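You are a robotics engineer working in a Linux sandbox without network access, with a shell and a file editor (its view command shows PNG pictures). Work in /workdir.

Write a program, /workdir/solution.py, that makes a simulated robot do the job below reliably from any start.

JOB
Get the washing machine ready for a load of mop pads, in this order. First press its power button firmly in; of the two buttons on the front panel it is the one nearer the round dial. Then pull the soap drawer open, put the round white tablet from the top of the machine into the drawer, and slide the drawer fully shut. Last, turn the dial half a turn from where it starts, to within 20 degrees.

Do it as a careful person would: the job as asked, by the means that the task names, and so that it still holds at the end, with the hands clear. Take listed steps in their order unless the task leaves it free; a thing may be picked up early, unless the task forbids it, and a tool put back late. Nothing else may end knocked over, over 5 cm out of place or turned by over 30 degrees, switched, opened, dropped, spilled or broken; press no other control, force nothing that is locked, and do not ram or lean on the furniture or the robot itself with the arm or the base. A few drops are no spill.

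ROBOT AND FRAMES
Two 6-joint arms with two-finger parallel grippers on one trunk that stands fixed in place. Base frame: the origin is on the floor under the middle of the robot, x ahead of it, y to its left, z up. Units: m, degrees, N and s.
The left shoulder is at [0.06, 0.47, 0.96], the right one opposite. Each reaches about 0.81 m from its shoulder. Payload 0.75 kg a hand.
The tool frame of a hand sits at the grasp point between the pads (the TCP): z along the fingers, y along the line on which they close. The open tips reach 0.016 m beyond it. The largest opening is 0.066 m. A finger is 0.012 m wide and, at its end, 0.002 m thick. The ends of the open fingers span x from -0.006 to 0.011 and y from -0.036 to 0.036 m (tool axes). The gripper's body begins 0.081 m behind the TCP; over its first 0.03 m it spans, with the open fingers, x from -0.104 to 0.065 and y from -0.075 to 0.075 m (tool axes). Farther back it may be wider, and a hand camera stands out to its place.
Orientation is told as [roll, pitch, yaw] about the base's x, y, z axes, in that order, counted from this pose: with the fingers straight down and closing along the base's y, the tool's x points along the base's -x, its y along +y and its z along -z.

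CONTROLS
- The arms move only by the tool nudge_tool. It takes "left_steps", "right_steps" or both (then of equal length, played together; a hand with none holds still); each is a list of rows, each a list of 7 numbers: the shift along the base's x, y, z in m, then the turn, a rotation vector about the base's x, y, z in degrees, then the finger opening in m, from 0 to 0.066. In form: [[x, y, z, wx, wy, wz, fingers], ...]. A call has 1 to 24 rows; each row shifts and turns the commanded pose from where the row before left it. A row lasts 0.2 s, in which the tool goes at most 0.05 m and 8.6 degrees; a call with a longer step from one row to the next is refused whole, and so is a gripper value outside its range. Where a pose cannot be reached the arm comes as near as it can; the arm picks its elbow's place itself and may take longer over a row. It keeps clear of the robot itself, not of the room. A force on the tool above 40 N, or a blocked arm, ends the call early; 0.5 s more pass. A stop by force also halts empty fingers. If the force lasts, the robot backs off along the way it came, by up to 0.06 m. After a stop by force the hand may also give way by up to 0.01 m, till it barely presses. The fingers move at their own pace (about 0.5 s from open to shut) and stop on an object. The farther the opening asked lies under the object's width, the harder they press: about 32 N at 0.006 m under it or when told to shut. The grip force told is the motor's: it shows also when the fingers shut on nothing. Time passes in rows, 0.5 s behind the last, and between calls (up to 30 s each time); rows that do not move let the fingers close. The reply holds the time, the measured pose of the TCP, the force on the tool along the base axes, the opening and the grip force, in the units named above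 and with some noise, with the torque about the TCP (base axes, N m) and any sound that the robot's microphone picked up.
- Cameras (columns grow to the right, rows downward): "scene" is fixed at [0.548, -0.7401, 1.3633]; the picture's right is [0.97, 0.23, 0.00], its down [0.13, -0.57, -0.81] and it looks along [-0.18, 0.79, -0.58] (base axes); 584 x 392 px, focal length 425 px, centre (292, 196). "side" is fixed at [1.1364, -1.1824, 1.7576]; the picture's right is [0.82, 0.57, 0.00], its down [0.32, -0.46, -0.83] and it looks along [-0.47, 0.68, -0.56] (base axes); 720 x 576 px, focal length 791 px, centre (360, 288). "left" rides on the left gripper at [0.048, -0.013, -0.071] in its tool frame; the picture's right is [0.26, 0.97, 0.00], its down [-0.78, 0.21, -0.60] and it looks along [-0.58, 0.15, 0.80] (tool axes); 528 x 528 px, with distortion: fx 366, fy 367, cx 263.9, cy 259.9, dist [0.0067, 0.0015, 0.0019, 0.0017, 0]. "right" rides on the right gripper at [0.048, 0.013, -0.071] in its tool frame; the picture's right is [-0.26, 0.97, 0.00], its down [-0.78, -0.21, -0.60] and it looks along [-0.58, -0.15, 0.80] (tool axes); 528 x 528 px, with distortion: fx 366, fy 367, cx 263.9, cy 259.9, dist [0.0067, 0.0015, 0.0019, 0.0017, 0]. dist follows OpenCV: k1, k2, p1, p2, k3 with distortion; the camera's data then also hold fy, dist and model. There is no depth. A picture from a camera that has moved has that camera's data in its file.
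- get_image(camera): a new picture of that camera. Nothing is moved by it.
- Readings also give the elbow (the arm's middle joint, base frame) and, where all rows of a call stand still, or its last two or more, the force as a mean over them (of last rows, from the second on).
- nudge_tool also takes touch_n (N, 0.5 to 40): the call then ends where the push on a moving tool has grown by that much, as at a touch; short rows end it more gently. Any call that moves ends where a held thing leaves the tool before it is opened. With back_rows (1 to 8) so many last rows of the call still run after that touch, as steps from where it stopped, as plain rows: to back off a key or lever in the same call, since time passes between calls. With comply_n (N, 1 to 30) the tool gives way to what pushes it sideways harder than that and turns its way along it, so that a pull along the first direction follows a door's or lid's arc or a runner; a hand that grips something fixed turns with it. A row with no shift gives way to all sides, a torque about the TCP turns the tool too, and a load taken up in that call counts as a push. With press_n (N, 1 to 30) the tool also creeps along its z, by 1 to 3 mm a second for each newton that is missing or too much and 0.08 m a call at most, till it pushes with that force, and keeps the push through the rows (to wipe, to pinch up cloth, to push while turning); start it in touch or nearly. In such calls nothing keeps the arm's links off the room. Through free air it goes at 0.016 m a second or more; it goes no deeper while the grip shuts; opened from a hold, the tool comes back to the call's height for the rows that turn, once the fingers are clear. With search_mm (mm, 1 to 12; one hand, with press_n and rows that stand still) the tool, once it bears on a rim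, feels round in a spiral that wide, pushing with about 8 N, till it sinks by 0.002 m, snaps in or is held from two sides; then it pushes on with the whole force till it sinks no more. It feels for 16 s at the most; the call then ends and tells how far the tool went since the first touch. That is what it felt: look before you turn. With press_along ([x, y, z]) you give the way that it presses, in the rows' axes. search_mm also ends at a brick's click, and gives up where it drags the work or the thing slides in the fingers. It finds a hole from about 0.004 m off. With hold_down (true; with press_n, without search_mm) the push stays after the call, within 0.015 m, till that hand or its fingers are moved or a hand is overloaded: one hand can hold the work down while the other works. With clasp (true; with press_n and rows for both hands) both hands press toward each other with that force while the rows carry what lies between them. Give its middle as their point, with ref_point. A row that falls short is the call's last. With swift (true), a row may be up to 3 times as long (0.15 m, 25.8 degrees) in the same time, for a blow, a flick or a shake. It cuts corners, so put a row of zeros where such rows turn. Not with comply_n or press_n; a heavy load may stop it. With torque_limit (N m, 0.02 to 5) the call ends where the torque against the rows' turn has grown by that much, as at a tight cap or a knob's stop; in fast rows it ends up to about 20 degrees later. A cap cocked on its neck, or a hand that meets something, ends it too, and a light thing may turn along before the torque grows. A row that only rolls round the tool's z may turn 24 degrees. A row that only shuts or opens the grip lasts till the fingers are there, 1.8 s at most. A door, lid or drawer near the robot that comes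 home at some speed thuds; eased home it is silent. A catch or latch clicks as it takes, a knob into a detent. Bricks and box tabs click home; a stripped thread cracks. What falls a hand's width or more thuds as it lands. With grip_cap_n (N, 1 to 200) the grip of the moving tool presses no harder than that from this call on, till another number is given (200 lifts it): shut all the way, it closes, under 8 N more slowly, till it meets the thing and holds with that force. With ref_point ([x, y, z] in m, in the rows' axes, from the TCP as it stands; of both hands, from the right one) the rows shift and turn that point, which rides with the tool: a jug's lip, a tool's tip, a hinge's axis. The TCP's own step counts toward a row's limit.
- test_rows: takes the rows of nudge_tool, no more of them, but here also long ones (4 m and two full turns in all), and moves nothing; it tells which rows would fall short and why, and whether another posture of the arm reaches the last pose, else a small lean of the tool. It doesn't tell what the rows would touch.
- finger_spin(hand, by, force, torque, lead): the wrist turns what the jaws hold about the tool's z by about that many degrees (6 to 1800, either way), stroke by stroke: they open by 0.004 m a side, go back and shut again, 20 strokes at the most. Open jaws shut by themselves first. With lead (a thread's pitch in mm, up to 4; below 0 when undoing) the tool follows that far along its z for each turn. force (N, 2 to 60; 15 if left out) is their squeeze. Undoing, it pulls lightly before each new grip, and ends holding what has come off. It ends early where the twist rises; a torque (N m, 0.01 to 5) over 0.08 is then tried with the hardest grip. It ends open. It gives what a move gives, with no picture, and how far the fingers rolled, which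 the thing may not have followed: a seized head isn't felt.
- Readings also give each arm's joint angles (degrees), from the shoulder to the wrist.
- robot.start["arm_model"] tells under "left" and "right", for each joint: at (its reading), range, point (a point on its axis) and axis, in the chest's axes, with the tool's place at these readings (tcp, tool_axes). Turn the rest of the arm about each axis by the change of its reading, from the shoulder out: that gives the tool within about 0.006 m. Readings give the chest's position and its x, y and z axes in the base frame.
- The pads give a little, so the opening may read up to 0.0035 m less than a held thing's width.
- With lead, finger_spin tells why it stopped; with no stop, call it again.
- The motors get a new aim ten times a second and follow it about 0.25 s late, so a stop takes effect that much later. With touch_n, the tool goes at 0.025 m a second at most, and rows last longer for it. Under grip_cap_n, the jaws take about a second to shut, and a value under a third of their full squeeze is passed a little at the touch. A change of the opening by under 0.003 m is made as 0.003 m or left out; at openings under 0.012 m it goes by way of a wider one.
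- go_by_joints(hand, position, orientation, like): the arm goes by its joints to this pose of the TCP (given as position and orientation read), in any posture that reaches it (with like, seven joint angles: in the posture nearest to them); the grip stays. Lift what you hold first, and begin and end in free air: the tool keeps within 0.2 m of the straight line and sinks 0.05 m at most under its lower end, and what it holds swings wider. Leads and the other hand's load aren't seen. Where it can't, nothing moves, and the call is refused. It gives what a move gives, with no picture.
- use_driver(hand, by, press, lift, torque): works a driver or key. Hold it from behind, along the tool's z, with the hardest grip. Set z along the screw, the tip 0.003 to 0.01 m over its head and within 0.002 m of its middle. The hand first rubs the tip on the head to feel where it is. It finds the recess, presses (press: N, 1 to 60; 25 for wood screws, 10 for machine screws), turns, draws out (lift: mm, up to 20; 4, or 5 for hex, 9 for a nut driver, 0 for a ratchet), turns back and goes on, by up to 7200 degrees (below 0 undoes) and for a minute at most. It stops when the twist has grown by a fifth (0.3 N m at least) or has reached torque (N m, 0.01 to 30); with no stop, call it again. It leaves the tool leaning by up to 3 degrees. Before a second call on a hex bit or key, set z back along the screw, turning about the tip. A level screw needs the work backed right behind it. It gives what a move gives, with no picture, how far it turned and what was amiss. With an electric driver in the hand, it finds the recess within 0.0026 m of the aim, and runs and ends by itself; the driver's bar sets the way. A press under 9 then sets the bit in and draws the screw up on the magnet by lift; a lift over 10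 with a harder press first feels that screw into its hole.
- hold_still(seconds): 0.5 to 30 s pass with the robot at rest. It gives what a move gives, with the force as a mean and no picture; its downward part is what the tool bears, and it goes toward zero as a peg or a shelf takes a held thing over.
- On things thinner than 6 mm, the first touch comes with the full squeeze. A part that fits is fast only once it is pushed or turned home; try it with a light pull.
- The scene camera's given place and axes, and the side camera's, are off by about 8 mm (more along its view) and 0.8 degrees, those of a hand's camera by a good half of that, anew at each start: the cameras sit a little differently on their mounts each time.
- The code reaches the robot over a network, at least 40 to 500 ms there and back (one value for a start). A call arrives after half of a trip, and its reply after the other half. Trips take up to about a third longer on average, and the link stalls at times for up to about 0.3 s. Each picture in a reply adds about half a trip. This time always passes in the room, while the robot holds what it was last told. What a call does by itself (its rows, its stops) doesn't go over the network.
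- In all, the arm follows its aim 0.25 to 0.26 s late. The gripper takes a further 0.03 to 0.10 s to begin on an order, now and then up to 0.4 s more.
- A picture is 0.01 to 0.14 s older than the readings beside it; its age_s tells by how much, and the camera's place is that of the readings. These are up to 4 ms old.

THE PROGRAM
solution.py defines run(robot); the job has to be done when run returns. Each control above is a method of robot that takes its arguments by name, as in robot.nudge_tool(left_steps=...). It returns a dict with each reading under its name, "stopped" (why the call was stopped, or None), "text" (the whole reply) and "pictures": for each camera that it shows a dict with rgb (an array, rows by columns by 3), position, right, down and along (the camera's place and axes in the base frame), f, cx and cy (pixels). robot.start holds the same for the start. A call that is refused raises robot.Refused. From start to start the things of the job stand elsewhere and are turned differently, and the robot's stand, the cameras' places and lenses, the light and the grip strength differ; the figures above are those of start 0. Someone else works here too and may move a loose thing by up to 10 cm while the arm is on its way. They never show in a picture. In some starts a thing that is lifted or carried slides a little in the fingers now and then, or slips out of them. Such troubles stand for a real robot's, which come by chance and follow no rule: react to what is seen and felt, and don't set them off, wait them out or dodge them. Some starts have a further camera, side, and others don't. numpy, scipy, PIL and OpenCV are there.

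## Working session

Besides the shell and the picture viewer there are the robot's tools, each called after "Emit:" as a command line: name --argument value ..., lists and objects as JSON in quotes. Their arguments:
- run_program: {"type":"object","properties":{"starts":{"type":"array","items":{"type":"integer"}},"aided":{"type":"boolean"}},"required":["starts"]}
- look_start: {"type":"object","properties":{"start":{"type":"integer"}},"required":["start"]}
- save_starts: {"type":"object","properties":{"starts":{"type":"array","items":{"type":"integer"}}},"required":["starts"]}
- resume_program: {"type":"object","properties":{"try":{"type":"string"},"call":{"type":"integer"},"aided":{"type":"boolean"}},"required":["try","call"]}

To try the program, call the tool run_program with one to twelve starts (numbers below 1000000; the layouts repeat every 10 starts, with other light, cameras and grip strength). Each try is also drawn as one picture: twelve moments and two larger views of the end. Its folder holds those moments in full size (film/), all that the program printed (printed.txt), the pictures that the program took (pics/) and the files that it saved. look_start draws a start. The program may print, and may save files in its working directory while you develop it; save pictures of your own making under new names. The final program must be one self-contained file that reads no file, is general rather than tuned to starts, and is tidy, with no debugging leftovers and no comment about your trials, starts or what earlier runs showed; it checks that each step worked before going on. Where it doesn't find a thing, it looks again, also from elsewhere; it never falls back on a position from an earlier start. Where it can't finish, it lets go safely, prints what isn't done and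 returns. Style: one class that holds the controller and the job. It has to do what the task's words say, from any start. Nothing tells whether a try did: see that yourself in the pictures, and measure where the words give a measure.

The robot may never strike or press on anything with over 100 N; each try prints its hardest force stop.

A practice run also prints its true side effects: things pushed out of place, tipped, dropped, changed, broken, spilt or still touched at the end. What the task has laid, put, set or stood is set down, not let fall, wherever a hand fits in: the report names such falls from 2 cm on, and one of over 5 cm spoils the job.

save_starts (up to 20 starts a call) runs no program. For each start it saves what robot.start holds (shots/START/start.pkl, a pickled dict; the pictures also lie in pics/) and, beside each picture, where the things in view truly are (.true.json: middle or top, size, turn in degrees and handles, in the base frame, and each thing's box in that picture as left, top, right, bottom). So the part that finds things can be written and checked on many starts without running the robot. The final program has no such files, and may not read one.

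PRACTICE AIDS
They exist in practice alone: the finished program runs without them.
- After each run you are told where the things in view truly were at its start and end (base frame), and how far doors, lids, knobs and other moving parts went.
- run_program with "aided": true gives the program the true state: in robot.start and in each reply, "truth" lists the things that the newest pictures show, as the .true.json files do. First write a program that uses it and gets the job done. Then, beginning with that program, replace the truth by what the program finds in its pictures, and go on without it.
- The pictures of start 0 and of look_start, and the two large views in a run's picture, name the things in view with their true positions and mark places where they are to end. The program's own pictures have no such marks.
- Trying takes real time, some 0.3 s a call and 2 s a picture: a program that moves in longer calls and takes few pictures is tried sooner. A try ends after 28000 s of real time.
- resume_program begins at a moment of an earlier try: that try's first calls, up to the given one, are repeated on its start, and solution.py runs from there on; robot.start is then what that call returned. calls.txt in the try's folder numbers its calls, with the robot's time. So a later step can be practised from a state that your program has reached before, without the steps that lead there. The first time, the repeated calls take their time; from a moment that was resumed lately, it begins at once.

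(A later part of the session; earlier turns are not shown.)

```bash
cd /workdir && cat src/c_see.py src/d_find.py
```

```text
    # ---- Fitting edges to pictures ----

    @staticmethod
    def edge(start, end, dark, face, flank=(0, 0, 0), slack=0.001, spacing=0.004):
        """Points along a straight edge that is darker toward dark.

        It shows when face is turned to the camera or, given a flank, when just one of them is.
        """
        start, end = np.array(start, float), np.array(end, float)
        count = int(np.linalg.norm(end - start) / spacing) + 1
        places = start + np.outer((np.arange(count) + 0.5) / count, end - start)
        return np.c_[places, np.tile(np.r_[(end - start) / count, dark, face, flank, slack], (count, 1))]

    @staticmethod
    def ring(middle, face, radius, slack, count, lean=0.0):
        """Points along a round edge that is darker inside; with lean, its face slopes outward."""
        first = np.cross(face, [0.6, 0.48, 0.64])
        out = np.array([spin(face * 360 * k / count) @ first for k in range(count)]) / np.linalg.norm(first)
        return np.c_[middle + radius * out, np.cross(face, out) * 2 * np.pi * radius / count,
                     -out, (1 - lean) * face + lean * out, 0 * out, np.full(count, slack)]

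    @staticmethod
    def model(parts, solids=()):
        """Edges joined into one model; solids are boxes (low and high corner) that may hide them."""
        table = np.vstack(parts)
        return Bag(places=table[:, :3], along=table[:, 3:6], dark=table[:, 6:9], face=table[:, 9:12],
                   flank=table[:, 12:15], slack=table[:, 15], solids=np.reshape(solids, (-1, 2, 3)),
                   part=np.repeat(np.arange(len(parts)), [len(part) for part in parts]))

    def finger_model(self, width):
        """The outline of the fingers' ends, in the tool's frame."""
        parts = []
        for side in (-1, 1):
            near, far = (np.array([x, side * width / 2, TIP[2]]) for x in (0.0078, -0.0021))
            outer, inner = np.array([0.199, side * 0.442, -1]), np.array([-0.352, side * 0.096, -1])
            corner = near + [0, side * 0.0015, 0]
            for start, end, dark in ((near - 0.001 * X, far + 0.001 * X, -Z),
                                     (corner + 0.002 * outer, corner + 0.025 * outer, -X),
                                     (far + 0.002 * inner, far + 0.045 * inner, side * Y)):
                parts.append(self.edge(start, end, dark, -Z, slack=0.0003, spacing=0.001))
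        return self.model(parts)

    def drawer_edges(self, out, across=False):
        """The drawer's edges when it is that far out; with across, only those that tell how far."""
        edge, low = self.edge, HANDLE_Z - HANDLE_HEIGHT / 2
        parts = [edge(*((x, HANDLE_Y - out, low) for x in HANDLE_X), -Z, -Y)]
        if out < 0.015:
            parts += [edge(*((x, PANEL_Y - out, z) for x in DRAWER_X), dark, -Y, slack=0.0012)
                      for z, dark in ((PANEL_TOP, Z), (PANEL_LOW, -Z))]
            return parts + [edge(*((DRAWER_X[1], PANEL_Y - out, z) for z in (0.733, 0.821)), X, -Y)]
        parts += [edge(*((x, y - out, DRAWER_TOP) for x in DRAWER_X), dark, Z) for y, dark in zip(DRAWER_Y, (-Y, Y))]
        for wall, side in product(() if across else TUB_WALLS, (-1, 1)):
            ends = ((wall + side * 0.0015, y, TUB_RIM) for y in (0.03 - out, min(-0.001, 0.17 - out)))
            parts.append(edge(*ends, side * X, Z))
        return parts

    @staticmethod
    def solids(out):
        """Boxes just inside the body, door, dial and the drawer's front, tub and handle."""
        return [(-0.297, 0.009, 0, 0.297, 0.549, 0.847),
                (-0.19, -0.045, 0.32, 0.19, 0, 0.57), (-0.12, -0.045, 0.25, 0.12, 0, 0.635),
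                (-0.02, -0.018, 0.756, 0.02, 0, 0.796),
                (-0.294, 0.007 - out, 0.732, -0.083, 0.014 - out, 0.822),
                (-0.271, 0.006 - out, 0.74, -0.101, 0.02, 0.809),
                (-0.241, -0.022 - out, 0.748, -0.131, 0.006 - out, 0.763)]

    def machine_model(self):
        """The edges of the display, lid, body, panel, door, dial and drawer."""
        edge, half, parts = self.edge, HALF_WIDTH, []
        lid = [(x, y, LID) for x, y in ((-0.2988, 0.0068), (0.2988, 0.0068), (0.2988, DEPTH), (-0.2988, DEPTH))]
        for k, outward in enumerate((-Y, X, Y, -X)):
            parts.append(edge(DISPLAY[k - 4], DISPLAY[k - 3], (Z, -X, -Z, X)[k], -Y, slack=0.0004, spacing=0.002))
            parts.append(edge(lid[k - 4], lid[k - 3], outward + Z, outward, Z, slack=0.0015))
        for side in (-1, 1):
            x, flank = side * half, side * X
            parts += [edge((x, 0.0015, 0.03), (x, 0.0015, 0.72), flank - Y, -Y, flank, 0.0015, 0.006),
                      edge((x, DEPTH, 0.03), (x, DEPTH, 0.82), flank + Y, Y, flank, 0.003, 0.016),
                      edge((x, 0, 0.022), (x, DEPTH, 0.022), -Z, flank, slack=0.004, spacing=0.016)]
        parts.append(edge((-half, 0, 0.022), (half, 0, 0.022), -Z, -Y, slack=0.004, spacing=0.016))
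        left = -0.29 if self.drawer < 0.015 else -0.07
        for start, y, z, dark in ((-0.07, PANEL_Y, PANEL_TOP, Z), (-0.07, PANEL_Y, PANEL_LOW, -Z),
                                  (left, 0.0068, LID_LOW, -Z), (left, 0.0015, BODY_TOP, Z)):
            parts.append(edge((start, y, z), (0.29, y, z), dark, -Y, slack=0.0012))
        parts += [edge((PANEL_LEFT, PANEL_Y, 0.733), (PANEL_LEFT, PANEL_Y, 0.821), -X, -Y),
                  self.ring((0, 0.0026, 0.4432), -Y, 0.23, 0.001, 240, lean=0.7),
                  self.ring(DIAL + 0.0005 * Y, -Y, DIAL_CAP_RADIUS, 0.0005, 50)]
        return self.model(parts + self.drawer_edges(self.drawer), self.solids(self.drawer))

    @staticmethod
    def pixels(view, points):
        """Where points given in the camera's own frame lie in its picture."""
        return points[..., :2] / np.maximum(points[..., 2:], 1e-3) * view.focus + view.centre

    @staticmethod
    def find_edges(view, shade):
        """Give the view its gradients and, for each direction, the distance to such an edge."""
        view.slope = np.dstack([cv2.Sobel(shade, cv2.CV_32F, 1, 0), cv2.Sobel(shade, cv2.CV_32F, 0, 1)]) / 8
        smooth = cv2.GaussianBlur(view.slope, (0, 0), 0.9) * (40 / view.faint)
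        edges = cv2.Canny(*cv2.split(smooth.astype(np.int16)), 43, 72, L2gradient=True) > 0
        heading = np.arctan2(-smooth[..., 1], -smooth[..., 0]) * DIRECTIONS / (2 * np.pi)
        view.distance = np.zeros((DIRECTIONS, *edges.shape), np.uint8)
        for k in range(DIRECTIONS):
            alike = np.abs((heading - k + DIRECTIONS / 2) % DIRECTIONS - DIRECTIONS / 2) < 0.9
            _, labels, stats, _ = cv2.connectedComponentsWithStats((edges & alike & view.free).astype(np.uint8))
            stray = stats[:, cv2.CC_STAT_AREA] < 7
            stray[0] = True
            view.distance[k] = cv2.distanceTransform(stray[labels].astype(np.uint8), cv2.DIST_L2, 3).clip(0, 255)

    def sight(self, view, model, camera, margin=0):
        """The model's points in sight: their numbers, pixels, normals, lengths and weights."""
        rays = camera[:3, 3] - model.places
        local = -rays @ camera[:3, :3]
        at, size = self.pixels(view, local), np.array(view.free.shape[::-1])
        facing = (model.face * rays).sum(1) / np.linalg.norm(rays, axis=1)
        seen = np.where(model.flank.any(1), (facing > 0) != ((model.flank * rays).sum(1) > 0), facing > 0.15)
        seen &= (local[:, 2] > 0.02) & ((at > 3 - margin) & (at < size - 4 + margin)).all(1)
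        which = np.flatnonzero(seen)
        if not margin:
            which = which[view.free[at[which, 1].astype(int), at[which, 0].astype(int)]]
        for solid in model.solids:
            cuts = (solid[:, None] - model.places[which]) / (rays[which] + 1e-9)
            which = which[np.maximum(cuts.min(0).max(1), 0) > np.minimum(cuts.max(0).min(1), 1)]
        local, at = local[which], at[which]
        along = self.pixels(view, local + model.along[which] @ camera[:3, :3]) - at
        length = np.linalg.norm(along, axis=1) + 1e-9
        normal = along[:, ::-1] * [-1, 1] / length[:, None]
        darkward = self.pixels(view, local + 1e-4 * model.dark[which] @ camera[:3, :3]) - at
        normal *= np.sign((darkward * normal).sum(1))[:, None]
        part = model.part[which]
        weight = length / np.sqrt(25 * np.maximum(25, np.bincount(part, length, 1)[part]))
        return Bag(which=which, at=at, local=local, normal=normal, length=length, weight=weight)

    def probes(self, view, model, camera, margin, count=220):
        """An even sample of the points in sight, with the direction of each one's edge."""
        seen = self.sight(view, model, camera, margin)
        if len(seen.which) < 10:
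            return None
        total = np.cumsum(seen.weight * np.minimum(1, 0.0015 / model.slack[seen.which]) ** 0.5)
        picks = np.searchsorted(total, np.linspace(0, total[-1], count + 2)[1:-1])
        heading = np.arctan2(seen.normal[picks, 1], seen.normal[picks, 0]) * DIRECTIONS / (2 * np.pi)
        return Bag(places=model.places[seen.which[picks]], total=total[-1],
                   direction=np.round(heading).astype(int) % DIRECTIONS)

    def agreement(self, view, probes, turns, places, tolerance):
        """How near the probes lie to edges, from 0 to 1, for each of many camera poses."""
        at = np.round(self.pixels(view, (probes.places - places[:, None]) @ turns)).astype(int)
        inside = np.clip(at, 0, np.array(view.free.shape[::-1]) - 1)
        columns, rows = inside[..., 0], inside[..., 1]
        nearness = 1 / (1 + (view.distance[probes.direction, rows, columns] * (2 / tolerance)) ** 2)
        return np.where((inside == at).all(-1) & view.free[rows, columns], nearness, 0.3).mean(1)

    def search(self, view, model, doubt):
        """Likely offsets of the camera from its believed pose, by an evolving random search."""
        probes = self.probes(view, model, view.pose, 40)
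        if probes is None:
            return []
        spread, firmness = np.linalg.cholesky(doubt).T, np.linalg.inv(doubt)
        tries, found = self.random.normal(size=(4000, 6)) @ spread * 1.1, []
        for stage, tolerance in enumerate((24, 16, 11, 8, 5, 3.5, 3.5)):
            turns = Rotation.from_rotvec(tries[:, :3], degrees=True).as_matrix() @ view.pose[:3, :3]
            worth = self.agreement(view, probes, turns, view.pose[:3, 3] + tries[:, 3:], tolerance)
            best = tries[np.argsort(0.004 * (tries @ firmness * tries).sum(1) - worth)[:60]]
            found.append(best[0])
            a, b, c = best[self.random.integers(0, 60, (3, 1200))]
            tries = np.vstack([best, a + 0.35 * (b - c) * self.random.normal(size=(1200, 1))
                               + self.random.normal(size=(1200, 6)) @ spread * 0.25 * 0.7 ** stage])
        return found[2::2]

    @staticmethod
    def nearest_edge(view, seen, reach):
        """For each point, how far along its normal the picture's edge lies, and if there is one."""
        steps = np.arange(-reach - 1, reach + 2.0)
        tangent = seen.normal[:, ::-1] * [-1, 1]
        slope = 0
        for aside in (-2, 0, 2):
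            at = (seen.at + aside * tangent)[:, None] + steps[:, None] * seen.normal[:, None]
            slope = slope + cv2.remap(view.slope, at.astype(np.float32), None, cv2.INTER_LINEAR) / 3
        fall, askew = -(slope * seen.normal[:, None]).sum(2), np.abs((slope * tangent[:, None]).sum(2))
        before, here, after = fall[:, :-2], fall[:, 1:-1], fall[:, 2:]
        peak = (here >= before) & (here > after) & (here > view.faint) & (askew[:, 1:-1] < 0.45 * here)
        worth = peak * np.sqrt(np.abs(here)) * np.exp(-(steps[1:-1] / reach) ** 2)
        best = np.arange(len(worth)), worth.argmax(1)
        bend = np.minimum(before[best] - 2 * here[best] + after[best], -1e-9)
        return steps[1:-1][best[1]] + np.clip((before[best] - after[best]) / bend / 2, -0.5, 0.5), worth[best] > 0

    def refine(self, view, model, doubt, change):
        """Robust least squares for the camera's offset, starting from change."""
        firmness = np.linalg.inv(doubt)
        for reach in (7, 5, 4, 3, 3):
            camera = offset(view.pose, change)
            seen = self.sight(view, model, camera)
            if len(seen.which) < 8:
                return None
            miss, found = self.nearest_edge(view, seen, reach)
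            depth, across = seen.local[:, 2:], seen.normal * view.focus
            inward = (across * seen.local[:, :2]).sum(1, keepdims=True) / depth
            pull = np.c_[across, -inward] / depth @ camera[:3, :3].T
            effect = np.c_[np.radians(np.cross(pull, model.places[seen.which] - camera[:3, 3])), -pull]
            scatter = np.hypot(model.slack[seen.which] * view.focus[0] / depth[:, 0], 0.5)
            step = np.zeros(6)
            for _ in range(4):
                stray = (miss - effect @ step) / np.maximum(1.2 * scatter, 0.3 * reach)
                weight = found * seen.weight / scatter ** 2 / (1 + stray ** 2)
                left = np.linalg.inv(effect.T * weight @ effect + firmness)
                step = left @ (effect.T * weight @ miss - firmness @ change)
            change, miss = change + step, miss - effect @ step
        good = found & (np.abs(miss) < np.maximum(2 * scatter, 1.5))
        share = seen.weight @ good / seen.weight.sum()
        return Bag(change=change, doubt=left, share=share, length=seen.length @ good, amount=seen.weight.sum(),
                   worth=share - 0.004 * change @ firmness @ change)

    def fit(self, view, model, doubt):
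        """The camera's offset that brings the model's edges onto the picture's, or None."""
        fits = [self.refine(view, model, doubt, start) for start in [np.zeros(6)] + self.search(view, model, doubt)]
        return max(filter(None, fits), key=lambda fit: fit.worth, default=None)

    # ---- Looking ----

    @staticmethod
    def develop(picture):
        """A picture without its distortion, with the camera's given pose in the base frame."""
        focus, centre = (picture["f"], picture.get("fy", picture["f"])), (picture["cx"], picture["cy"])
        lens = np.array([[focus[0], 0, centre[0]], [0, focus[1], centre[1]], [0, 0, 1]])
        rgb = np.ascontiguousarray(picture["rgb"], np.uint8)
        if "dist" in picture:
            maps = cv2.initUndistortRectifyMap(lens, np.array(picture["dist"], float), None, lens,
                                               rgb.shape[1::-1], cv2.CV_32F)
            rgb = cv2.remap(rgb, *maps, cv2.INTER_LINEAR, borderMode=cv2.BORDER_REPLICATE)
        axes = Rotation.from_matrix(np.column_stack([picture[axis] for axis in ("right", "down", "along")]))
        logs = np.log(cv2.GaussianBlur(rgb.astype(np.float32), (0, 0), 1) + 25)
        return Bag(rgb=rgb, focus=np.array(focus), centre=np.array(centre), free=np.ones(rgb.shape[:2], bool),
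                   given=pose(axes.as_matrix(), picture["position"]), faint=0.01,
                   light=logs.mean(2), white=1.8 * logs[..., 2] - 0.8 * logs[..., 0])
< truncated lines 234-277 >
...* 2), None
        arm = self.arms[view.camera]
        effect = np.column_stack([difference(view.pose, self.camera_pose(view, arm.error + step)) / 1e-4
                                  for step in 1e-4 * np.eye(9)])
        return effect @ arm.doubt @ effect.T + np.diag(np.repeat([0.15, 0.0005], 3) ** 2), effect

    def register(self, view):
        """Fit the machine to a view, put its pose right and learn the arm's error from it."""
        doubt, effect = self.camera_doubt(view)
        fit = self.fit(view, self.machine_model(), doubt)
        if fit is None or fit.share < 0.45 or fit.length < 200:
            return False
        view.pose = offset(view.pose, fit.change)
        if effect is not None:
            arm = self.arms[view.camera]
            gain = arm.doubt @ effect.T @ np.linalg.inv(doubt)
            arm.error = arm.error + gain @ fit.change
            arm.doubt = arm.doubt - gain @ (doubt - fit.doubt) @ gain.T
        return True


    def look(self, hand):
        """A registered picture from a hand, which steps back to look again if need be."""
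        arm = self.arms[hand]
        for retreat in (0.03, 0.04, 0):
            view = self.view(hand)
            if self.register(view):
                return view
            arm.doubt = arm.doubt + np.diag((ARM_ERROR / 2) ** 2)
            if self.register(view):
                return view
            self.glide(hand, shifted(backed(self.true_pose(hand), retreat), retreat / 2 * Z))
        raise RuntimeError(f"the {hand} camera does not recognise the machine")

    def look_at(self, favourite, point, what, distances=(0.22, 0.3), pitches=(60, 75, 90)):
        """Take a hand, the favourite if it suits, to where its camera has a point in clear view, and look."""
        options, lens, ray = [], np.array([0.048, 0, -0.071]), np.array([-0.42, 0, 1])
        for yaw, pitch, roll, distance in product(range(-120, 121, 20), pitches, (0, -70, 70, -130, 130), distances):
            turn = attitude(yaw, pitch, 0) @ spin(roll * ray / np.linalg.norm(ray))
            place = point - turn @ (lens + distance * ray)
            if place[2] > LID + 0.06 or place[1] < -self.drawer - 0.08:
                cost = abs(yaw) / 300 + abs(roll) / 200 + distance
                options += [Bag(hand=hand, path=[pose(turn, place)], cost=cost + 0.3 * (hand != favourite))
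                            for hand in HANDS]
        plan = self.choose(options, f"a view of {what}", fingers=True)
        self.go_to(plan)
        return self.look(plan.hand)

    def all_views(self):
        return [self.view(camera) for camera in self.robot.start["pictures"]]

    # ---- Finding things ----

    @staticmethod
    def stand(x, y, yaw):
        return pose(spin(yaw * Z), (x, y, 0))

    def rough_stands(self, views):
        """The likeliest few places (x, y, yaw) of the machine in the base frame."""
        model = self.machine_model()
        for name in ("places", "along", "dark", "face", "flank", "slack", "part"):
            setattr(model, name, getattr(model, name)[::4])
        model.along, model.solids = model.along * 4, model.solids[:1]

        def best_near(middle, steps, tolerance):
            stands = middle + steps
            back = Rotation.from_euler("z", -stands[:, 2:], degrees=True).as_matrix()
            worth = np.zeros(len(stands))
            for view in views:
                probes = self.probes(view, model, np.linalg.inv(self.stand(*middle)) @ view.given, 30, 90)
                if probes:
                    places = (back @ (view.given[:3, 3] - stands * [1, 1, 0])[..., None])[..., 0]
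                    loose = tolerance * (2.5 if view.camera in HANDS else 1)
                    nearness = self.agreement(view, probes, back @ view.given[:3, :3], places, loose)
                    worth += probes.total * (nearness - 0.3)
            return worth.max(), stands[worth.argmax()]

        cell = np.array(list(product((-2, -1, 0, 1, 2), (-2, -1, 0, 1, 2), (-1, 0, 1)))) * [0.02, 0.02, 4]
        found = [best_near(np.array(middle), cell, 16) for middle in
                 product(np.arange(0.4, 0.85, 0.1), np.arange(-0.4, 0.45, 0.1), range(-174, 0, 12))]
        found = sorted(found, key=lambda item: -item[0])[:30]
        found = [best_near(best_near(middle, cell / 2, 11)[1], cell / 4, 8) for _, middle in found]
        stands = []
        for _, middle in sorted(found, key=lambda item: -item[0]):
            if all((np.abs(middle - other) > [0.04, 0.04, 6]).any() for other in stands):
                stands.append(middle)
        return stands[:3]

    def fit_stand(self, views, stand):
        """Improve a place of the machine from all views; returns how well it fits, and the place."""
        model = self.machine_model()
        for _ in range(2):
            firmness, pull, matched, total = np.diag([1, 1, 1e-3]), np.zeros(3), 0, 1e-9
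            for view in views:
                self.machine = self.stand(*stand)
                view.pose = self.camera_pose(view)
                doubt = self.camera_doubt(view)[0]
                fit = self.fit(view, model, doubt)
                if fit is None:
                    continue
                matched += fit.share * fit.amount
                total += fit.amount
                if fit.share > 0.45:
                    moved = [np.linalg.inv(self.stand(*(stand + step))) @ self.machine for step in 1e-4 * np.eye(3)]
                    effect = np.column_stack([difference(view.pose, move @ view.pose) / 1e-4 for move in moved])
                    gain = effect.T @ np.linalg.inv(doubt)
                    firmness += gain @ (doubt - fit.doubt) @ gain.T
                    pull += gain @ fit.change
            stand = stand + np.linalg.solve(firmness, pull)
        return Bag(stand=stand, share=matched / total, worth=matched - 0.4 * total)

    def find_machine(self):
        """Place the machine from all cameras, and note the tray and the tablet on it."""
        pictures = self.robot.start["pictures"]
        for hand in HANDS:
            self.find_mount(hand, pictures[hand])
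        views = [self.view(camera, picture) for camera, picture in pictures.items()]
        for swing in (20, -20, None):
            fits = [self.fit_stand(views, stand) for stand in self.rough_stands(views)]
            best = max(fits, key=lambda fit: fit.worth)
            self.machine = self.stand(*best.stand)
            if best.share > 0.65 and best.worth > 10:
                self.survey_lid(views)
                return
            if swing is None:
                raise RuntimeError("the machine was not found")
            for hand in HANDS:
                self.go_by_joints(hand, PARKED + [25 + swing, 0, 0, 0, -10, 25])
            views = self.all_views()

    @staticmethod
    def on_level(view, height, low, high):
        """Every third pixel that shows a level rectangle steeply enough: rows, columns and places."""
        rows, columns = (3 * index for index in np.nonzero(view.free[::3, ::3]))
        rays = np.c_[(np.c_[columns, rows] - view.centre) / view.focus, np.ones(len(rows))] @ view.pose[:3, :3].T
        rays /= np.linalg.norm(rays, axis=1, keepdims=True)
        places = view.pose[:3, 3] + rays * (height - view.pose[2, 3]) / np.minimum(rays[:, 2:], -0.01)
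        inside = (places[:, :2] > low).all(1) & (places[:, :2] < high).all(1)
        inside &= (rays[:, 2] < -0.18) & (view.pose[2, 3] > height)
        return rows[inside], columns[inside], places[inside]

    @staticmethod
    def find_grain(view, distance):
        """Give the view its fine edges, whatever their contrast: by doubled angle, and by direction."""
        def blur(image, width):
            return cv2.GaussianBlur(image, (0, 0), width * np.clip(0.25 / distance, 1, 2))

        fine = blur(view.light, 0.6) - blur(view.light, 3)
        dx, dy = cv2.Sobel(fine, cv2.CV_32F, 1, 0), cv2.Sobel(fine, cv2.CV_32F, 0, 1)
        energy = dx * dx + dy * dy
        usual = 0.3 * blur(energy, 1) + 0.7 * blur(energy, 3.5) + 0.3 * np.median(energy) + 1e-9
        view.grain = view.free[..., None] * np.dstack([
            blur(dx * dx - dy * dy, 1) / usual, blur(2 * dx * dy, 1) / usual, dx / usual ** 0.5, dy / usual ** 0.5])

    def tablet_scores(self, view, middles, axis):
        """How well a view shows the tablet at each of many places: about 1 if clearly, 0.5 by chance.

        The outline is made of the near face's rim, the far face's visible arc and the two flanks.
        """
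        rays = (view.pose[:3, 3] - middles)[:, None]
        height = (rays @ axis)[..., None]
        up, near = axis * np.sign(height), rays - height * axis
        reach = np.linalg.norm(near, axis=2, keepdims=True)
        near, side = near / reach, np.cross(up, near / reach)
        flank = np.arccos(np.minimum(1, TABLET_RADIUS / reach))
        angle = (np.r_[np.linspace(-np.pi, np.pi, 24, endpoint=False), np.zeros(17)][:, None]
                 + np.r_[np.zeros(24), np.linspace(-1, 1, 11), np.repeat([-1, 1], 3)][:, None] * flank)
        level = np.r_[np.full(24, 0.92), np.full(11, -0.92), [-0.6, 0, 0.6] * 2][:, None] * TABLET_HEIGHT / 2
        outward = np.cos(angle) * near + np.sin(angle) * side
        places = middles[:, None] + level * up + 0.97 * TABLET_RADIUS * outward
        along = np.cos(angle) * side - np.sin(angle) * near
        along[:, 35:] = up
        to_camera = np.linalg.inv(view.pose)
        at, ahead = (self.pixels(view, carried(to_camera, places + step * along)) for step in (0, 0.001))
        u, v = np.moveaxis((ahead - at) / (np.linalg.norm(ahead - at, axis=2, keepdims=True) + 1e-9), 2, 0)
        grain = cv2.remap(view.grain, np.clip(at, -9, 1e4).astype(np.float32), None, cv2.INTER_LINEAR)
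        aligned = (v * v - u * u) * grain[..., 0] - 2 * u * v * grain[..., 1]
        brighter_face = (v * grain[..., 2] - u * grain[..., 3])[:, 7:18]
        return 0.8 * aligned.mean(1) + 0.2 * brighter_face.mean(1)

    def measure_tablet(self, view, guess, axis, slack, count=200):
        """The place within about slack of a guess where a view shows the tablet best, and its score."""
        tries = guess + self.random.normal(size=(3 * count, 3)) * slack
        for stage in range(6):
            scores = self.tablet_scores(view, tries, axis)
            order = np.argsort(0.015 * (((tries - guess) / slack) ** 2).sum(1) - scores)[:15]
            best = Bag(middle=tries[order[0]], score=scores[order[0]], view=view)
            a, b, c = tries[order[self.random.integers(0, 15, (3, count))]]
            tries = np.vstack([tries[order], a + 0.5 * (b - c) * self.random.normal(size=(count, 1))
                               + self.random.normal(size=(count, 3)) * slack * 0.2 * 0.6 ** stage])
        return best

    def spot_tablet(self, views, floor, low, high):
        """The middle of the tablet, lying on a floor between two corners; None if it is not seen."""
        found = []
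        for view in views:
            places = self.on_level(view, floor + TABLET_HEIGHT / 2, low, high)[2]
            if not len(places):
                continue
            self.find_grain(view, view.pose[2, 3] - floor)
            scores = np.concatenate([self.tablet_scores(view, part, Z)
                                     for part in np.array_split(places, len(places) // 5000 + 1)])
            for _ in range(4):
                if scores.max() < 0.3:
                    break
                guess = places[scores.argmax()]
                found.append(self.measure_tablet(view, guess, Z, np.full(3, 0.003)))
                scores[np.linalg.norm(places - guess, axis=1) < 0.03] = 0
        found = [one for one in found if one.score > 0.55]
        groups = [[other for other in found if np.linalg.norm(other.middle - one.middle) < 0.022] for one in found]
        group = max(groups, key=lambda group: sum(one.score - 0.55 for one in group), default=[])
        if sum(one.score - 0.55 for one in group) < 0.22:
            return None
        return max(group, key=lambda one: one.score / np.linalg.norm(one.view.pose[:3, 3] - one.middle)).middle

    def survey_lid(self, views):
        """Note where the teal tray and the tablet are on the lid."""
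        teal = []
        for view in views:
            view.pose = self.camera_pose(view)
            if self.register(view):
                rgb = view.rgb.astype(float)
                tinted = (rgb[..., 1:].min(2) > 1.3 * rgb[..., 0] + 6).astype(np.uint8)
                tinted = cv2.morphologyEx(tinted, cv2.MORPH_OPEN, np.ones((5, 5)))
                rows, columns, places = self.on_level(view, LID + 0.02, *LID_CORNERS)
                teal += list(places[tinted[rows, columns] > 0, :2])
        if len(teal) > 20:
            self.tray = np.percentile(teal, [0.5, 99.5], axis=0) + [[-0.004], [0.004]]
        self.tablet = self.spot_tablet(views, LID, *LID_CORNERS)

    def measure_drawer(self, view):
        """How far the drawer is out in a registered picture, or None if it is not seen."""
        best, needed = None, 0.8
        for out in np.arange(0, 0.205, 0.002):
            model = self.model(self.drawer_edges(out, across=True), self.solids(out))
            probes = self.probes(view, model, view.pose, 0)
            if probes:
                nearness = self.agreement(view, probes, view.pose[None, :3, :3], view.pose[None, :3, 3], 5)[0]
                if probes.total * (nearness - 0.3) > needed:
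                    best, needed = out, probes.total * (nearness - 0.3)
        return best

    def display_is_lit(self, view):
        places = np.array([(x, 0, z) for x in np.arange(0.14, 0.27, 0.001) for z in np.arange(0.786, 0.806, 0.001)])
        red = self.colours(view, places)[1][:, 0]
        return len(red) > 200 and np.percentile(red, 97) > np.median(red) + 110

    def pointer_angle(self, view):
        """Where the dial's red mark points, clockwise from the top; None if it is not seen."""
        radii, angles = np.array(list(product(np.arange(0.012, 0.0205, 0.001), np.radians(np.arange(360))))).T
        places = DIAL - 0.001 * Y + radii[:, None] * np.c_[np.sin(angles), 0 * angles, np.cos(angles)]
        seen, rgb = self.colours(view, places)
        redness = np.zeros(len(places))
        redness[seen] = np.log((rgb[:, 0] + 15) / (rgb[:, 1] + 15))
        redness = np.mean([np.roll(redness.reshape(-1, 360), shift, 1) for shift in range(-2, 3)], axis=(0, 1))
        contrast = redness - np.maximum(np.roll(redness, 14), np.roll(redness, -14))
        return contrast.argmax() if contrast.max() > 0.2 else None

    def colours(self, view, places):
        """Which of the places are in view, and their colours."""
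        at = self.pixels(view, carried(np.linalg.inv(view.pose), places)).round().astype(int)
        seen = ((at >= 0) & (at < view.free.shape[::-1])).all(1)
        seen[seen] = view.free[at[seen, 1], at[seen, 0]]
        return seen, view.rgb[at[seen, 1], at[seen, 0]].astype(float)
```

```bash
cd /workdir && cat src/e_job.py src/z_end.py
```

```text
    # ---- The power button ----

    def plan_power(self):
        options = []
        for hand, yaw, pitch in product(HANDS, range(-40, 41, 10), (12, 20, 28, 36)):
            turn = attitude(yaw, pitch, 0)
            touch = pose(turn, BUTTON - turn @ (TIP - 0.001 * X))
            path = [shifted(backed(touch, 0.11), 0.02 * Z), backed(touch, 0.05), touch, shifted(touch, 0.008 * Y)]
            options.append(Bag(hand=hand, path=path, cost=hypot(yaw, pitch) / 70))
        return self.choose(options, "the power button")

    def press_power(self):
        """Press the button with the shut fingers' tips, till the display is seen to be lit."""
        for _ in range(5):
            plan = self.plan_power()
            hand = plan.hand
            self.close_in(plan)
            self.grip(hand, 0)
            self.press(hand, plan.path[2], 0.014)
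            self.back_off(hand, shifted(plan.path[2], -0.02 * Y), plan.path[1])
            self.grip(hand, OPEN)
            self.glide(hand, plan.path[0])
            if self.display_is_lit(self.look(hand)):
                return
            if self.display_is_lit(self.look_at(hand, DISPLAY.mean(0), "the display", pitches=(15, 30, 45))):
                return
        raise RuntimeError("the display does not light up")

    # ---- The drawer ----

    @staticmethod
    def tips_toward(turn, direction, opening):
        """How far the fingertips' corners reach from the TCP in a direction."""
        corners = TIP + np.array(list(product((-0.005, 0.005), (-opening / 2 - 0.002, opening / 2 + 0.002), [0])))
        return (corners @ turn.T @ direction).max()

    def plan_pull(self):
        options = []
        for hand, yaw, pitch, roll, x, out in product(HANDS, range(-56, 57, 7), (0, 8, 16), (-90, 90),
                                                      (-0.152, -0.185, -0.218), (0.19, 0.18, 0.17, 0.16)):
            turn = attitude(yaw, pitch, roll)
            place = np.array([x, 0, HANDLE_Z]) - turn @ (0.003, 0, 0.006)
            place[1] = -self.drawer - 0.005 - self.tips_toward(turn, Y, 0.048)
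            hold = pose(turn, place)
            pulled = shifted(hold, (self.drawer - out) * Y)
            path = [shifted(backed(hold, 0.09), 0.03 * Z), backed(hold, 0.045), hold, pulled, backed(pulled, 0.028)]
            if self.drawer > 0.06:
                path[0] = shifted(backed(hold, 0.045), 0.05 * Z)
            options.append(Bag(hand=hand, path=path, out=out, cost=hypot(yaw, 1.5 * pitch) / 90 + 20 * (0.19 - out)))
        return self.choose(options, "the drawer's handle")

    def pull_drawer(self, plan):
        """Pinch the handle and pull, each stretch starting from where the runner has taken the hand."""
        hand = plan.hand
        self.close_in(plan)
        self.grip(hand, 0.048)
        self.settle(hand, shifted(plan.path[2], -0.008 * Y))
        self.reach(hand, plan.path[2], 0.004)
        if abs(self.grip(hand, 0) - HANDLE_HEIGHT) < 0.009:
            shut_at = self.true_pose(hand)[1, 3] + self.drawer
            for _ in range(10):
                stretch = shifted(self.true_pose(hand), -min(plan.out - self.drawer, 0.035) * Y)
                moved = self.glide(hand, stretch, step=0.008, free=False)
                if self.width(hand) < HANDLE_HEIGHT / 2:
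                    break
                self.drawer = max(0, shut_at - self.true_pose(hand)[1, 3])
                if not moved or self.drawer > plan.out - 0.004:
                    break
        self.let_go(hand, 0.048)
        self.back_off(hand, backed(self.true_pose(hand), 0.028))

    def check_drawer(self, hand):
        """Look down at the drawer and note how far it is out."""
        for pitches in ((75, 90), (60,), (45, 100)):
            point = np.array([-0.19, -self.drawer / 2 - 0.01, 0.8])
            out = self.measure_drawer(self.look_at(hand, point, "the drawer", pitches=pitches))
            if out is not None:
                self.drawer = out
                return
        raise RuntimeError("the drawer is not seen")

    def open_drawer(self):
        for _ in range(3):
            plan = self.plan_pull()
            self.pull_drawer(plan)
            self.check_drawer(plan.hand)
            if self.drawer > max(0.15, plan.out - 0.03):
                return
        raise RuntimeError("the drawer does not come out far enough")

    def plan_push(self, out):
        options = []
        for hand, yaw, pitch, x in product(HANDS, range(-40, 41, 10), (15, 25, 35, 45), (-0.12, -0.185, -0.25)):
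            turn = attitude(yaw, pitch, 0)
            place = np.array([x, 0, 0.797]) - turn @ TIP
            place[1] = -self.tips_toward(turn, Y, 0)
            home = pose(turn, place)
            ready = shifted(home, -(out + 0.02) * Y)
            path = [shifted(ready, 0.05 * Z - 0.02 * Y), ready, home, shifted(home, 0.008 * Y)]
            options.append(Bag(hand=hand, path=path, cost=hypot(yaw, pitch) / 100 + abs(x + 0.185)))
        return self.choose(options, "the drawer's front", out=0)

    def shut_drawer(self):
        """Ease the drawer home with the shut fingers' tips, till it is seen to be flush."""
        for _ in range(3):
            plan = self.plan_push(self.drawer)
            hand, home = plan.hand, plan.path[2]
            self.go_to(plan)
            self.register(self.view(hand))
            self.grip(hand, 0)
            self.settle(hand, plan.path[1], 0.004)
            if self.glide(hand, shifted(home, -0.015 * Y), step=0.007, free=False):
                self.press(hand, home, 0.016)
            short = home[1, 3] - self.true_pose(hand)[1, 3]
            self.drawer = short if short > 0.012 else 0.0
            self.back_off(hand, shifted(self.true_pose(hand), -0.05 * Y))
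            self.check_drawer(hand)
            if self.drawer < 0.005:
                self.drawer = 0.0
                return
        raise RuntimeError("the drawer does not shut")

    # ---- The tablet ----

    def find_tablet(self):
        """Find the tablet on the lid, looking from other places if it is not in view."""
        self.survey_lid(self.all_views())
        for hand, x in (("right", 0.15), ("left", -0.15), ("right", -0.1), ("left", 0.1)):
            if self.tablet is not None:
                return
            with suppress(RuntimeError):
                self.look_at(hand, np.array([x, 0.12, LID]), "the lid", (0.25, 0.35, 0.45), (60, 75))
            self.survey_lid(self.all_views())
        if self.tablet is None:
            raise RuntimeError("the tablet is not on the lid")

    def hold_on(self, turn, middle):
        """The tool pose with these axes that has the lying tablet between the pads."""
        hold = pose(turn, middle - turn @ TIP)
        gap = hold[2, 3] - self.tips_toward(turn, -Z, 0) - (middle[2] - TABLET_HEIGHT / 2)
        return backed(hold, (gap - 0.0035) / turn[2, 2])

    def from_tray(self, places):
        """How far places are outside the tray's rim; below zero if inside."""
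        if self.tray is None:
            return np.ones(len(places))
        return np.maximum(self.tray[0] - places[:, :2], places[:, :2] - self.tray[1]).max(1)

    def from_shoulder(self, hand, places):
        """The level way from a shoulder to places."""
        return (places - carried(np.linalg.inv(self.machine), self.shoulder(hand))) * [1, 1, 0]

    def plan_pick(self, hand, middle):
        """A grip as steep as the arm can make; the farthest ones take only the tablet's upper part."""
        options, (x, y, _) = [], self.from_shoulder(hand, middle)
        fingers = np.array([(0, y, z) for y in (-0.04, 0.04) for z in (0.016, -0.002, -0.02)])
        slopes = [*product((90, 80, 70, 62, 55, 49, 43, 38, 34, 28), [0]), (31, 0.003), (28, 0.007), (26, 0.01)]
        for yaw, (pitch, lift) in product(np.degrees(atan2(-x, y)) + np.arange(-180, 180, 9), slopes):
            deep = self.hold_on(attitude(yaw, pitch, 0), middle)
            hold, above = shifted(deep, lift * Z), shifted(deep, 0.014 * Z)
            gap = np.abs(self.from_tray(carried(hold, fingers))).min()
            path = [backed(above, 0.075), backed(above, 0.04), hold, shifted(hold, 0.035 * Z)]
            cost = (90 - pitch) / 100 + 30 * lift + 40 * max(0, 0.015 - gap)
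            options.append(Bag(hand=hand, path=path, far=pitch < 40, cost=cost))
        return self.best_of(options, bends=(1,)) or self.best_of(options, bends=(-1,))

    def plan_place(self, hand, held):
        """Where the hand sets the tablet down; held is the tablet's pose in the tool's frame."""
        options = []
        for side, twist, lean, nod, spare in product((-90, 90), (0, -8, 8), range(-32, 33, 8), (0, 5, 10, 15),
                                                     (0.003, 0.01)):
            turn = spin(nod * X) @ spin(twist * Z) @ attitude(side, 90 - lean, 0)
            tilt = acos(min(1, abs((turn @ held[:3, 2])[2])))
            height = TABLET_RADIUS * sin(tilt) + TABLET_HEIGHT / 2 * cos(tilt) + spare
            along = min(-self.drawer / 2, -0.088) + 0.1 * sin(radians(nod))
            middle = np.array([TUB_X + 0.015 * turn[0, 2], along, TUB_FLOOR + height])
            down = pose(turn, middle - turn @ held[:3, 3])
            mouth = backed(down, 0.035)
            path = [shifted(mouth, 0.09 * Z), shifted(mouth, 0.035 * Z), mouth, down]
            cost = tilt / 2 + (lean / 45) ** 2 + abs(twist) / 80 + nod / 50 + 40 * (spare - 0.003)
            options.append(Bag(hand=hand, path=path, cost=cost))
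        return self.best_of(options)

    def held_pose(self, tool):
        """The lying tablet's pose in the frame of a tool that grips it, and so centres it."""
        held = np.linalg.inv(tool) @ pose(place=self.tablet)
        held[1, 3] = 0
        return held

    def plan_tablet(self):
        """The pick for a hand that can also reach the drawer or, failing that, for any hand."""
        def worth(pick):
            place = self.plan_place(pick.hand, self.held_pose(pick.path[2]))
            return min(pick.worth, place.worth) if place else pick.worth - 1.5

        plan = max(filter(None, (self.plan_pick(hand, self.tablet) for hand in HANDS)), key=worth, default=None)
        if plan is None:
            raise RuntimeError("no arm can reach the tablet")
        return plan

    def sight_tablet(self, hand):
        """Measure the lying tablet from a hand close by. False if it is no longer where it was."""
        view = self.view(hand)
        self.register(view)
        before, self.tablet = self.tablet, self.spot_tablet([view], LID, *LID_CORNERS)
        return self.tablet is not None and np.linalg.norm(self.tablet - before) < 0.02

    def draw_nearer(self, hand):
        """Lay the just gripped tablet where the hand can get a better grip. False if there is no such place."""
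        hold = self.true_pose(hand)
        middle = (hold @ self.arms[hand].held)[:3, 3]
        spots = middle + np.array(list(product(*[np.linspace(-0.06, 0.06, 13)] * 2, [0])))
        free = (np.abs(spots[:, 0]) < HALF_WIDTH - 0.03) & (spots[:, 1] > 0.03)
        free &= self.from_tray(spots) >= min(0.05, *self.from_tray(middle[None]))
        far = np.where(free, np.linalg.norm(self.from_shoulder(hand, spots), axis=1), np.inf)
        if far.min() > np.linalg.norm(self.from_shoulder(hand, middle)) - 0.02:
            return False
        down = shifted(hold, spots[far.argmin()] - middle + 0.001 * Z)
        if not all(self.reach(hand, goal, 0.005) for goal in (*(shifted(at, 0.012 * Z) for at in (hold, down)), down)):
            return False
        self.let_go(hand, OPEN)
        self.back_off(hand, shifted(backed(self.true_pose(hand), 0.05), 0.035 * Z))
        return True

    def pick_tablet(self):
        """Lift the tablet off the lid; returns the hand that holds it, or None if that takes another try."""
        if self.tablet is None:
            self.find_tablet()
        plan = self.plan_tablet()
        hand, near, grip = plan.hand, *(shifted(goal, -self.tablet) for goal in plan.path[1:3])
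        self.go_to(plan)
        for goal in (near, backed(grip, 0.01)):
            if not self.sight_tablet(hand):
                break
            self.settle(hand, shifted(goal, self.tablet))
        else:
            hold = shifted(grip, self.tablet)
            self.reach(hand, hold, 0.004)
            gripped = abs(self.grip(hand, 0) - 2 * TABLET_RADIUS) < 0.006
            self.arms[hand].held, self.tablet = self.held_pose(self.true_pose(hand)), None
            if gripped and plan.far and self.draw_nearer(hand):
                return None
            if gripped:
                self.back_off(hand, shifted(hold, 0.035 * Z))
                return hand
            self.let_go(hand, OPEN)
        self.back_off(hand, plan.path[0])
        return None

    def plan_handover(self, giver):
        """Poses in the air for both hands, the taker's fingers across the giver's."""
        taker, held = self.other(giver), self.arms[giver].held
        side, from_base, plans = 1 if giver == "right" else -1, np.linalg.inv(self.machine), []
        for x, y, yaw, pitch, roll, give_bend in product((0.4, 0.47), (-0.06, 0.06), (10, 25, 40), (-20, 0, 20),
                                                         range(0, 360, 45), (1, -1)):
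            give = from_base @ pose(attitude(90 - side * (90 + yaw), pitch, roll), (x, y, LID + 0.19))
            give_ease, give_q = self.ease(giver, [give, backed(give, 0.06)], give_bend)
            if give_ease < 0.8:
                continue
            tablet = give @ held
            axis, across = tablet[:3, 2] * -np.sign(held[2, 2]), give[:3, 1]
            for way, bend in product((1, -1), (1, -1)):
                turn = np.column_stack([way * across, way * np.cross(axis, across), axis])
                take = pose(turn, tablet[:3, 3] - turn @ PADS)
                ease, q = self.ease(taker, [backed(take, 0.1), take], bend)
                if ease > 0.3:
                    worth = min(ease, give_ease) - (abs(give_q[0, 4]) + abs(q[0, 4])) / 1000
                    plans.append(Bag(give_q=give_q[0], take_q=q[0], turn=turn, worth=worth))
        if not plans:
            raise RuntimeError("the hands cannot meet")
        return max(plans, key=lambda plan: plan.worth)

    def hand_over(self, giver):
        """Pass the tablet to the other hand; returns the hand that had it last."""
        taker, plan = self.other(giver), self.plan_handover(giver)
        self.grip(taker, OPEN)
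        self.travel(giver, plan.give_q)
        if not self.has_lost_tablet(giver):
            self.travel(taker, plan.take_q)
        tablet = self.true_pose(giver) @ self.arms[giver].held
        middle = tablet[:3, 3]
        for _ in range(3):
            for distance, slack in ((0.05, 0.01), (0.025, 0.003)):
                if self.has_lost_tablet(giver):
                    return giver
                view = self.view(taker)
                self.find_grain(view, 0.1)
                seen = self.measure_tablet(view, middle, tablet[:3, 2], np.full(3, slack), 1000)
                if seen.score < 0.55:
                    break
                middle = seen.middle
                take = pose(plan.turn, middle - plan.turn @ PADS)
                self.settle(taker, backed(take, distance))
            else:
                self.reach(taker, take, 0.005)
                if abs(self.grip(taker, 0) - 2 * TABLET_RADIUS) < 0.006:
                    self.arms[taker].held = pose(place=PADS)
                    self.let_go(giver, OPEN)
                    self.back_off(giver, backed(self.true_pose(giver), 0.06))
                    return taker
                self.let_go(taker, OPEN)
            self.back_off(taker, backed(self.true_pose(taker), 0.03))
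        raise RuntimeError("the tablet cannot be passed to the other hand")

    def carry(self, plan):
        """Carry the tablet to the start of a path, low over the lid as far as the arm can."""
        hand, here, options = plan.hand, self.true_pose(plan.hand), []
        if here[1, 3] > 0 and np.sign(self.joints(hand)[4]) == plan.bend:
            for yaw, pitch, x in product(range(-180, 180, 15), (80, 65, 55, 45), (TUB_X, -0.16)):
                via = pose(attitude(yaw, pitch, 0), (x, 0.03, max(here[2, 3], LID + 0.05)))
                turning = sum(np.linalg.norm(difference(via, end)[:3]) for end in (here, plan.path[0]))
                path = [here] + line(here, via, 0.1, 30) + line(via, plan.path[0], 0.06, 30)
                options.append(Bag(hand=hand, path=path, cost=turning / 400 + x - TUB_X))
        low = self.best_of(options, bends=(plan.bend,))
        self.park(self.other(hand))
        if not (low and self.glide(hand, *low.path[1:])) and not self.has_lost_tablet(hand):
            self.travel(hand, plan.q[0])

    def set_down(self, hand):
        """Lower the tablet into the drawer and let go of it there, unless it is lost on the way."""
        plan = self.plan_place(hand, self.arms[hand].held)
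        if plan is None:
            raise RuntimeError("no arm can reach into the drawer")
        self.carry(plan)
        for _ in range(3):
            for goal in plan.path[1:3]:
                if self.has_lost_tablet(hand):
                    return
                self.register(self.view(hand))
                self.settle(hand, goal, 0.003)
            self.reach(hand, plan.path[3], 0.004)
            if self.distance(hand, plan.path[3]) < 0.012:
                self.let_go(hand, 2 * TABLET_RADIUS + 0.009)
            self.back_off(hand, *plan.path[2::-1])
            if self.arms[hand].held is None:
                return
        raise RuntimeError("the tablet does not go down into the drawer")

    def tablet_is_in_drawer(self, hand):
        low, high = np.array([TUB_X - 0.035, 0.03 - self.drawer]), np.array([TUB_X + 0.035, 0.17 - self.drawer])
        for distances, pitches in (((0.2, 0.26), (90, 100)), ((0.23, 0.3), (80, 105))):
            view = self.look_at(hand, np.r_[(low + high) / 2, TUB_FLOOR], "the drawer", distances, pitches)
            if self.spot_tablet([view], TUB_FLOOR, low, high) is not None:
                return True
        return False

    def load_tablet(self):
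        """Bring the tablet to the drawer, picking it up anew if it is moved or slips."""
        self.tablet = None
        for _ in range(10):
            hand = self.pick_tablet()
            if hand is None:
                continue
            if not self.has_lost_tablet(hand) and self.plan_place(hand, self.arms[hand].held) is None:
                hand = self.hand_over(hand)
            if not self.has_lost_tablet(hand):
                self.set_down(hand)
            if self.has_lost_tablet(hand):
                self.arms[hand].held = None
                self.survey_lid(self.all_views())
            if self.tablet is None and self.tablet_is_in_drawer(hand):
                return
        raise RuntimeError("the tablet does not get into the drawer")

    def put_back(self, hand):
        """Lay the held tablet on a free place of the lid."""
        spots = np.array([(x, 0.04, LID + TABLET_HEIGHT / 2 + 0.002) for x in np.linspace(-0.25, 0.25, 7)])
        plans = [self.plan_pick(hand, spot) for spot in spots[self.from_tray(spots) > 0.03]]
        plan = max(filter(None, plans), key=lambda plan: plan.worth, default=None)
        if plan is None:
            raise RuntimeError("there is nowhere to lay the tablet down")
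        self.go_to(plan)
        self.register(self.view(hand))
        self.settle(hand, plan.path[3], 0.003)
        self.reach(hand, plan.path[2], 0.003)
        self.let_go(hand, OPEN)
        self.back_off(hand, plan.path[3], plan.path[0])

    # ---- The dial ----

    @staticmethod
    def round_dial(start, angle):
        """The pose turned clockwise about the dial's axis."""
        return pose(place=DIAL) @ pose(spin(angle * Y)) @ pose(place=-DIAL) @ start

    def strokes(self, angle, leans, rolls, counts):
        """Ways to grip the dial, leaning off its axis, and turn it by an even part of the angle."""
        for lean, side, roll, count in product(leans, (1, -1), rolls, counts):
            stroke = angle / count
            if count > 1 and abs(stroke) < 12:
                continue
            turn = attitude(0, side * lean, 0)
            place = DIAL - turn @ (0.003 * lean / 37, 0, 0.008)
            place[1] = -0.0055 - self.tips_toward(turn, Y, OPEN)
            angles = roll + np.linspace(0, stroke, int(abs(stroke) / 30) + 3)
            turning = [self.round_dial(pose(turn, place), part) for part in angles]
            path = [backed(turning[0], 0.09), backed(turning[0], 0.04), *turning, backed(turning[-1], 0.04)]
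            yield from (Bag(hand=hand, path=path, stroke=stroke, cost=lean / 60 + count / 15) for hand in HANDS)

    def plan_stroke(self, angle):
        """One or a few long strokes if an arm can make them, else short ones with the hand leaning more."""
        plan = self.best_of(self.strokes(angle, (0, 10, 18), range(0, 360, 15), (1, 2, 3)))
        if plan and plan.ease > 0.4:
            return plan
        return self.choose(self.strokes(angle, range(19, 41, 3), range(0, 360, 6), (1, 2, 3, 4, 5, 6, 8, 12)),
                           "the dial")

    def read_dial(self, hand):
        """The dial's angle, seen from where the hand is or else from farther back."""
        for _ in range(3):
            angle = self.pointer_angle(self.look(hand))
            if angle is not None:
                return angle
            self.glide(hand, backed(self.true_pose(hand), 0.025))
        raise RuntimeError("the dial's mark is not seen")

    def turn_dial(self):
        """Turn the dial in as many strokes as it takes, reading its mark after each."""
        start, turned, wanted = None, 0, 180
        for _ in range(20):
            plan = self.plan_stroke(wanted - turned)
            hand = plan.hand
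            self.close_in(plan)
            if start is None:
                start = self.read_dial(hand)
                if (start + 20) % 360 - 20 + wanted > DIAL_RANGE + 10:
                    wanted = -wanted
                    continue
            self.settle(hand, backed(plan.path[2], 0.008))
            self.reach(hand, plan.path[2], 0.004)
            if abs(self.grip(hand, 0) - DIAL_WIDTH) < 0.006:
                hold = self.true_pose(hand)
                angles = np.linspace(0, plan.stroke, int(abs(plan.stroke) / 5) + 2)[1:]
                self.glide(hand, *(self.round_dial(hold, angle) for angle in angles), free=False)
            self.let_go(hand, OPEN)
            self.back_off(hand, backed(self.true_pose(hand), 0.04))
            expected = turned + plan.stroke / 2
            turned = expected + (self.read_dial(hand) - start - expected + 180) % 360 - 180
            if abs(wanted - turned) < 9:
                return
        raise RuntimeError(f"the dial has turned by {abs(turned):.0f} degrees")

    # ---- The job ----

    def clear_hands(self):
        """Put down or let go of whatever is still held, and park both arms."""
        for hand, arm in self.arms.items():
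            if arm.held is not None and not self.has_lost_tablet(hand):
                self.put_back(hand)
            elif arm.opening == 0 and self.width(hand) > 0.01:
                self.let_go(hand, min(OPEN, self.width(hand) + 0.025))
        for hand in HANDS:
            self.park(hand)

    def run(self):
        steps = [("find the machine", self.find_machine), ("press the power button", self.press_power),
                 ("open the soap drawer", self.open_drawer), ("put the tablet into the drawer", self.load_tablet),
                 ("shut the drawer", self.shut_drawer), ("turn the dial half a turn", self.turn_dial)]
        try:
            while steps:
                steps[0][1]()
                print(f"Done: {steps.pop(0)[0]}.")
        except Exception as trouble:
            print(f"Stopped: {trouble}. Not done: {', '.join(name for name, _ in steps)}.")
        try:
            self.clear_hands()
        except Exception as trouble:
            print(f"The hands are not clear: {trouble}.")


def run(robot):
    WasherJob(robot).run()
```

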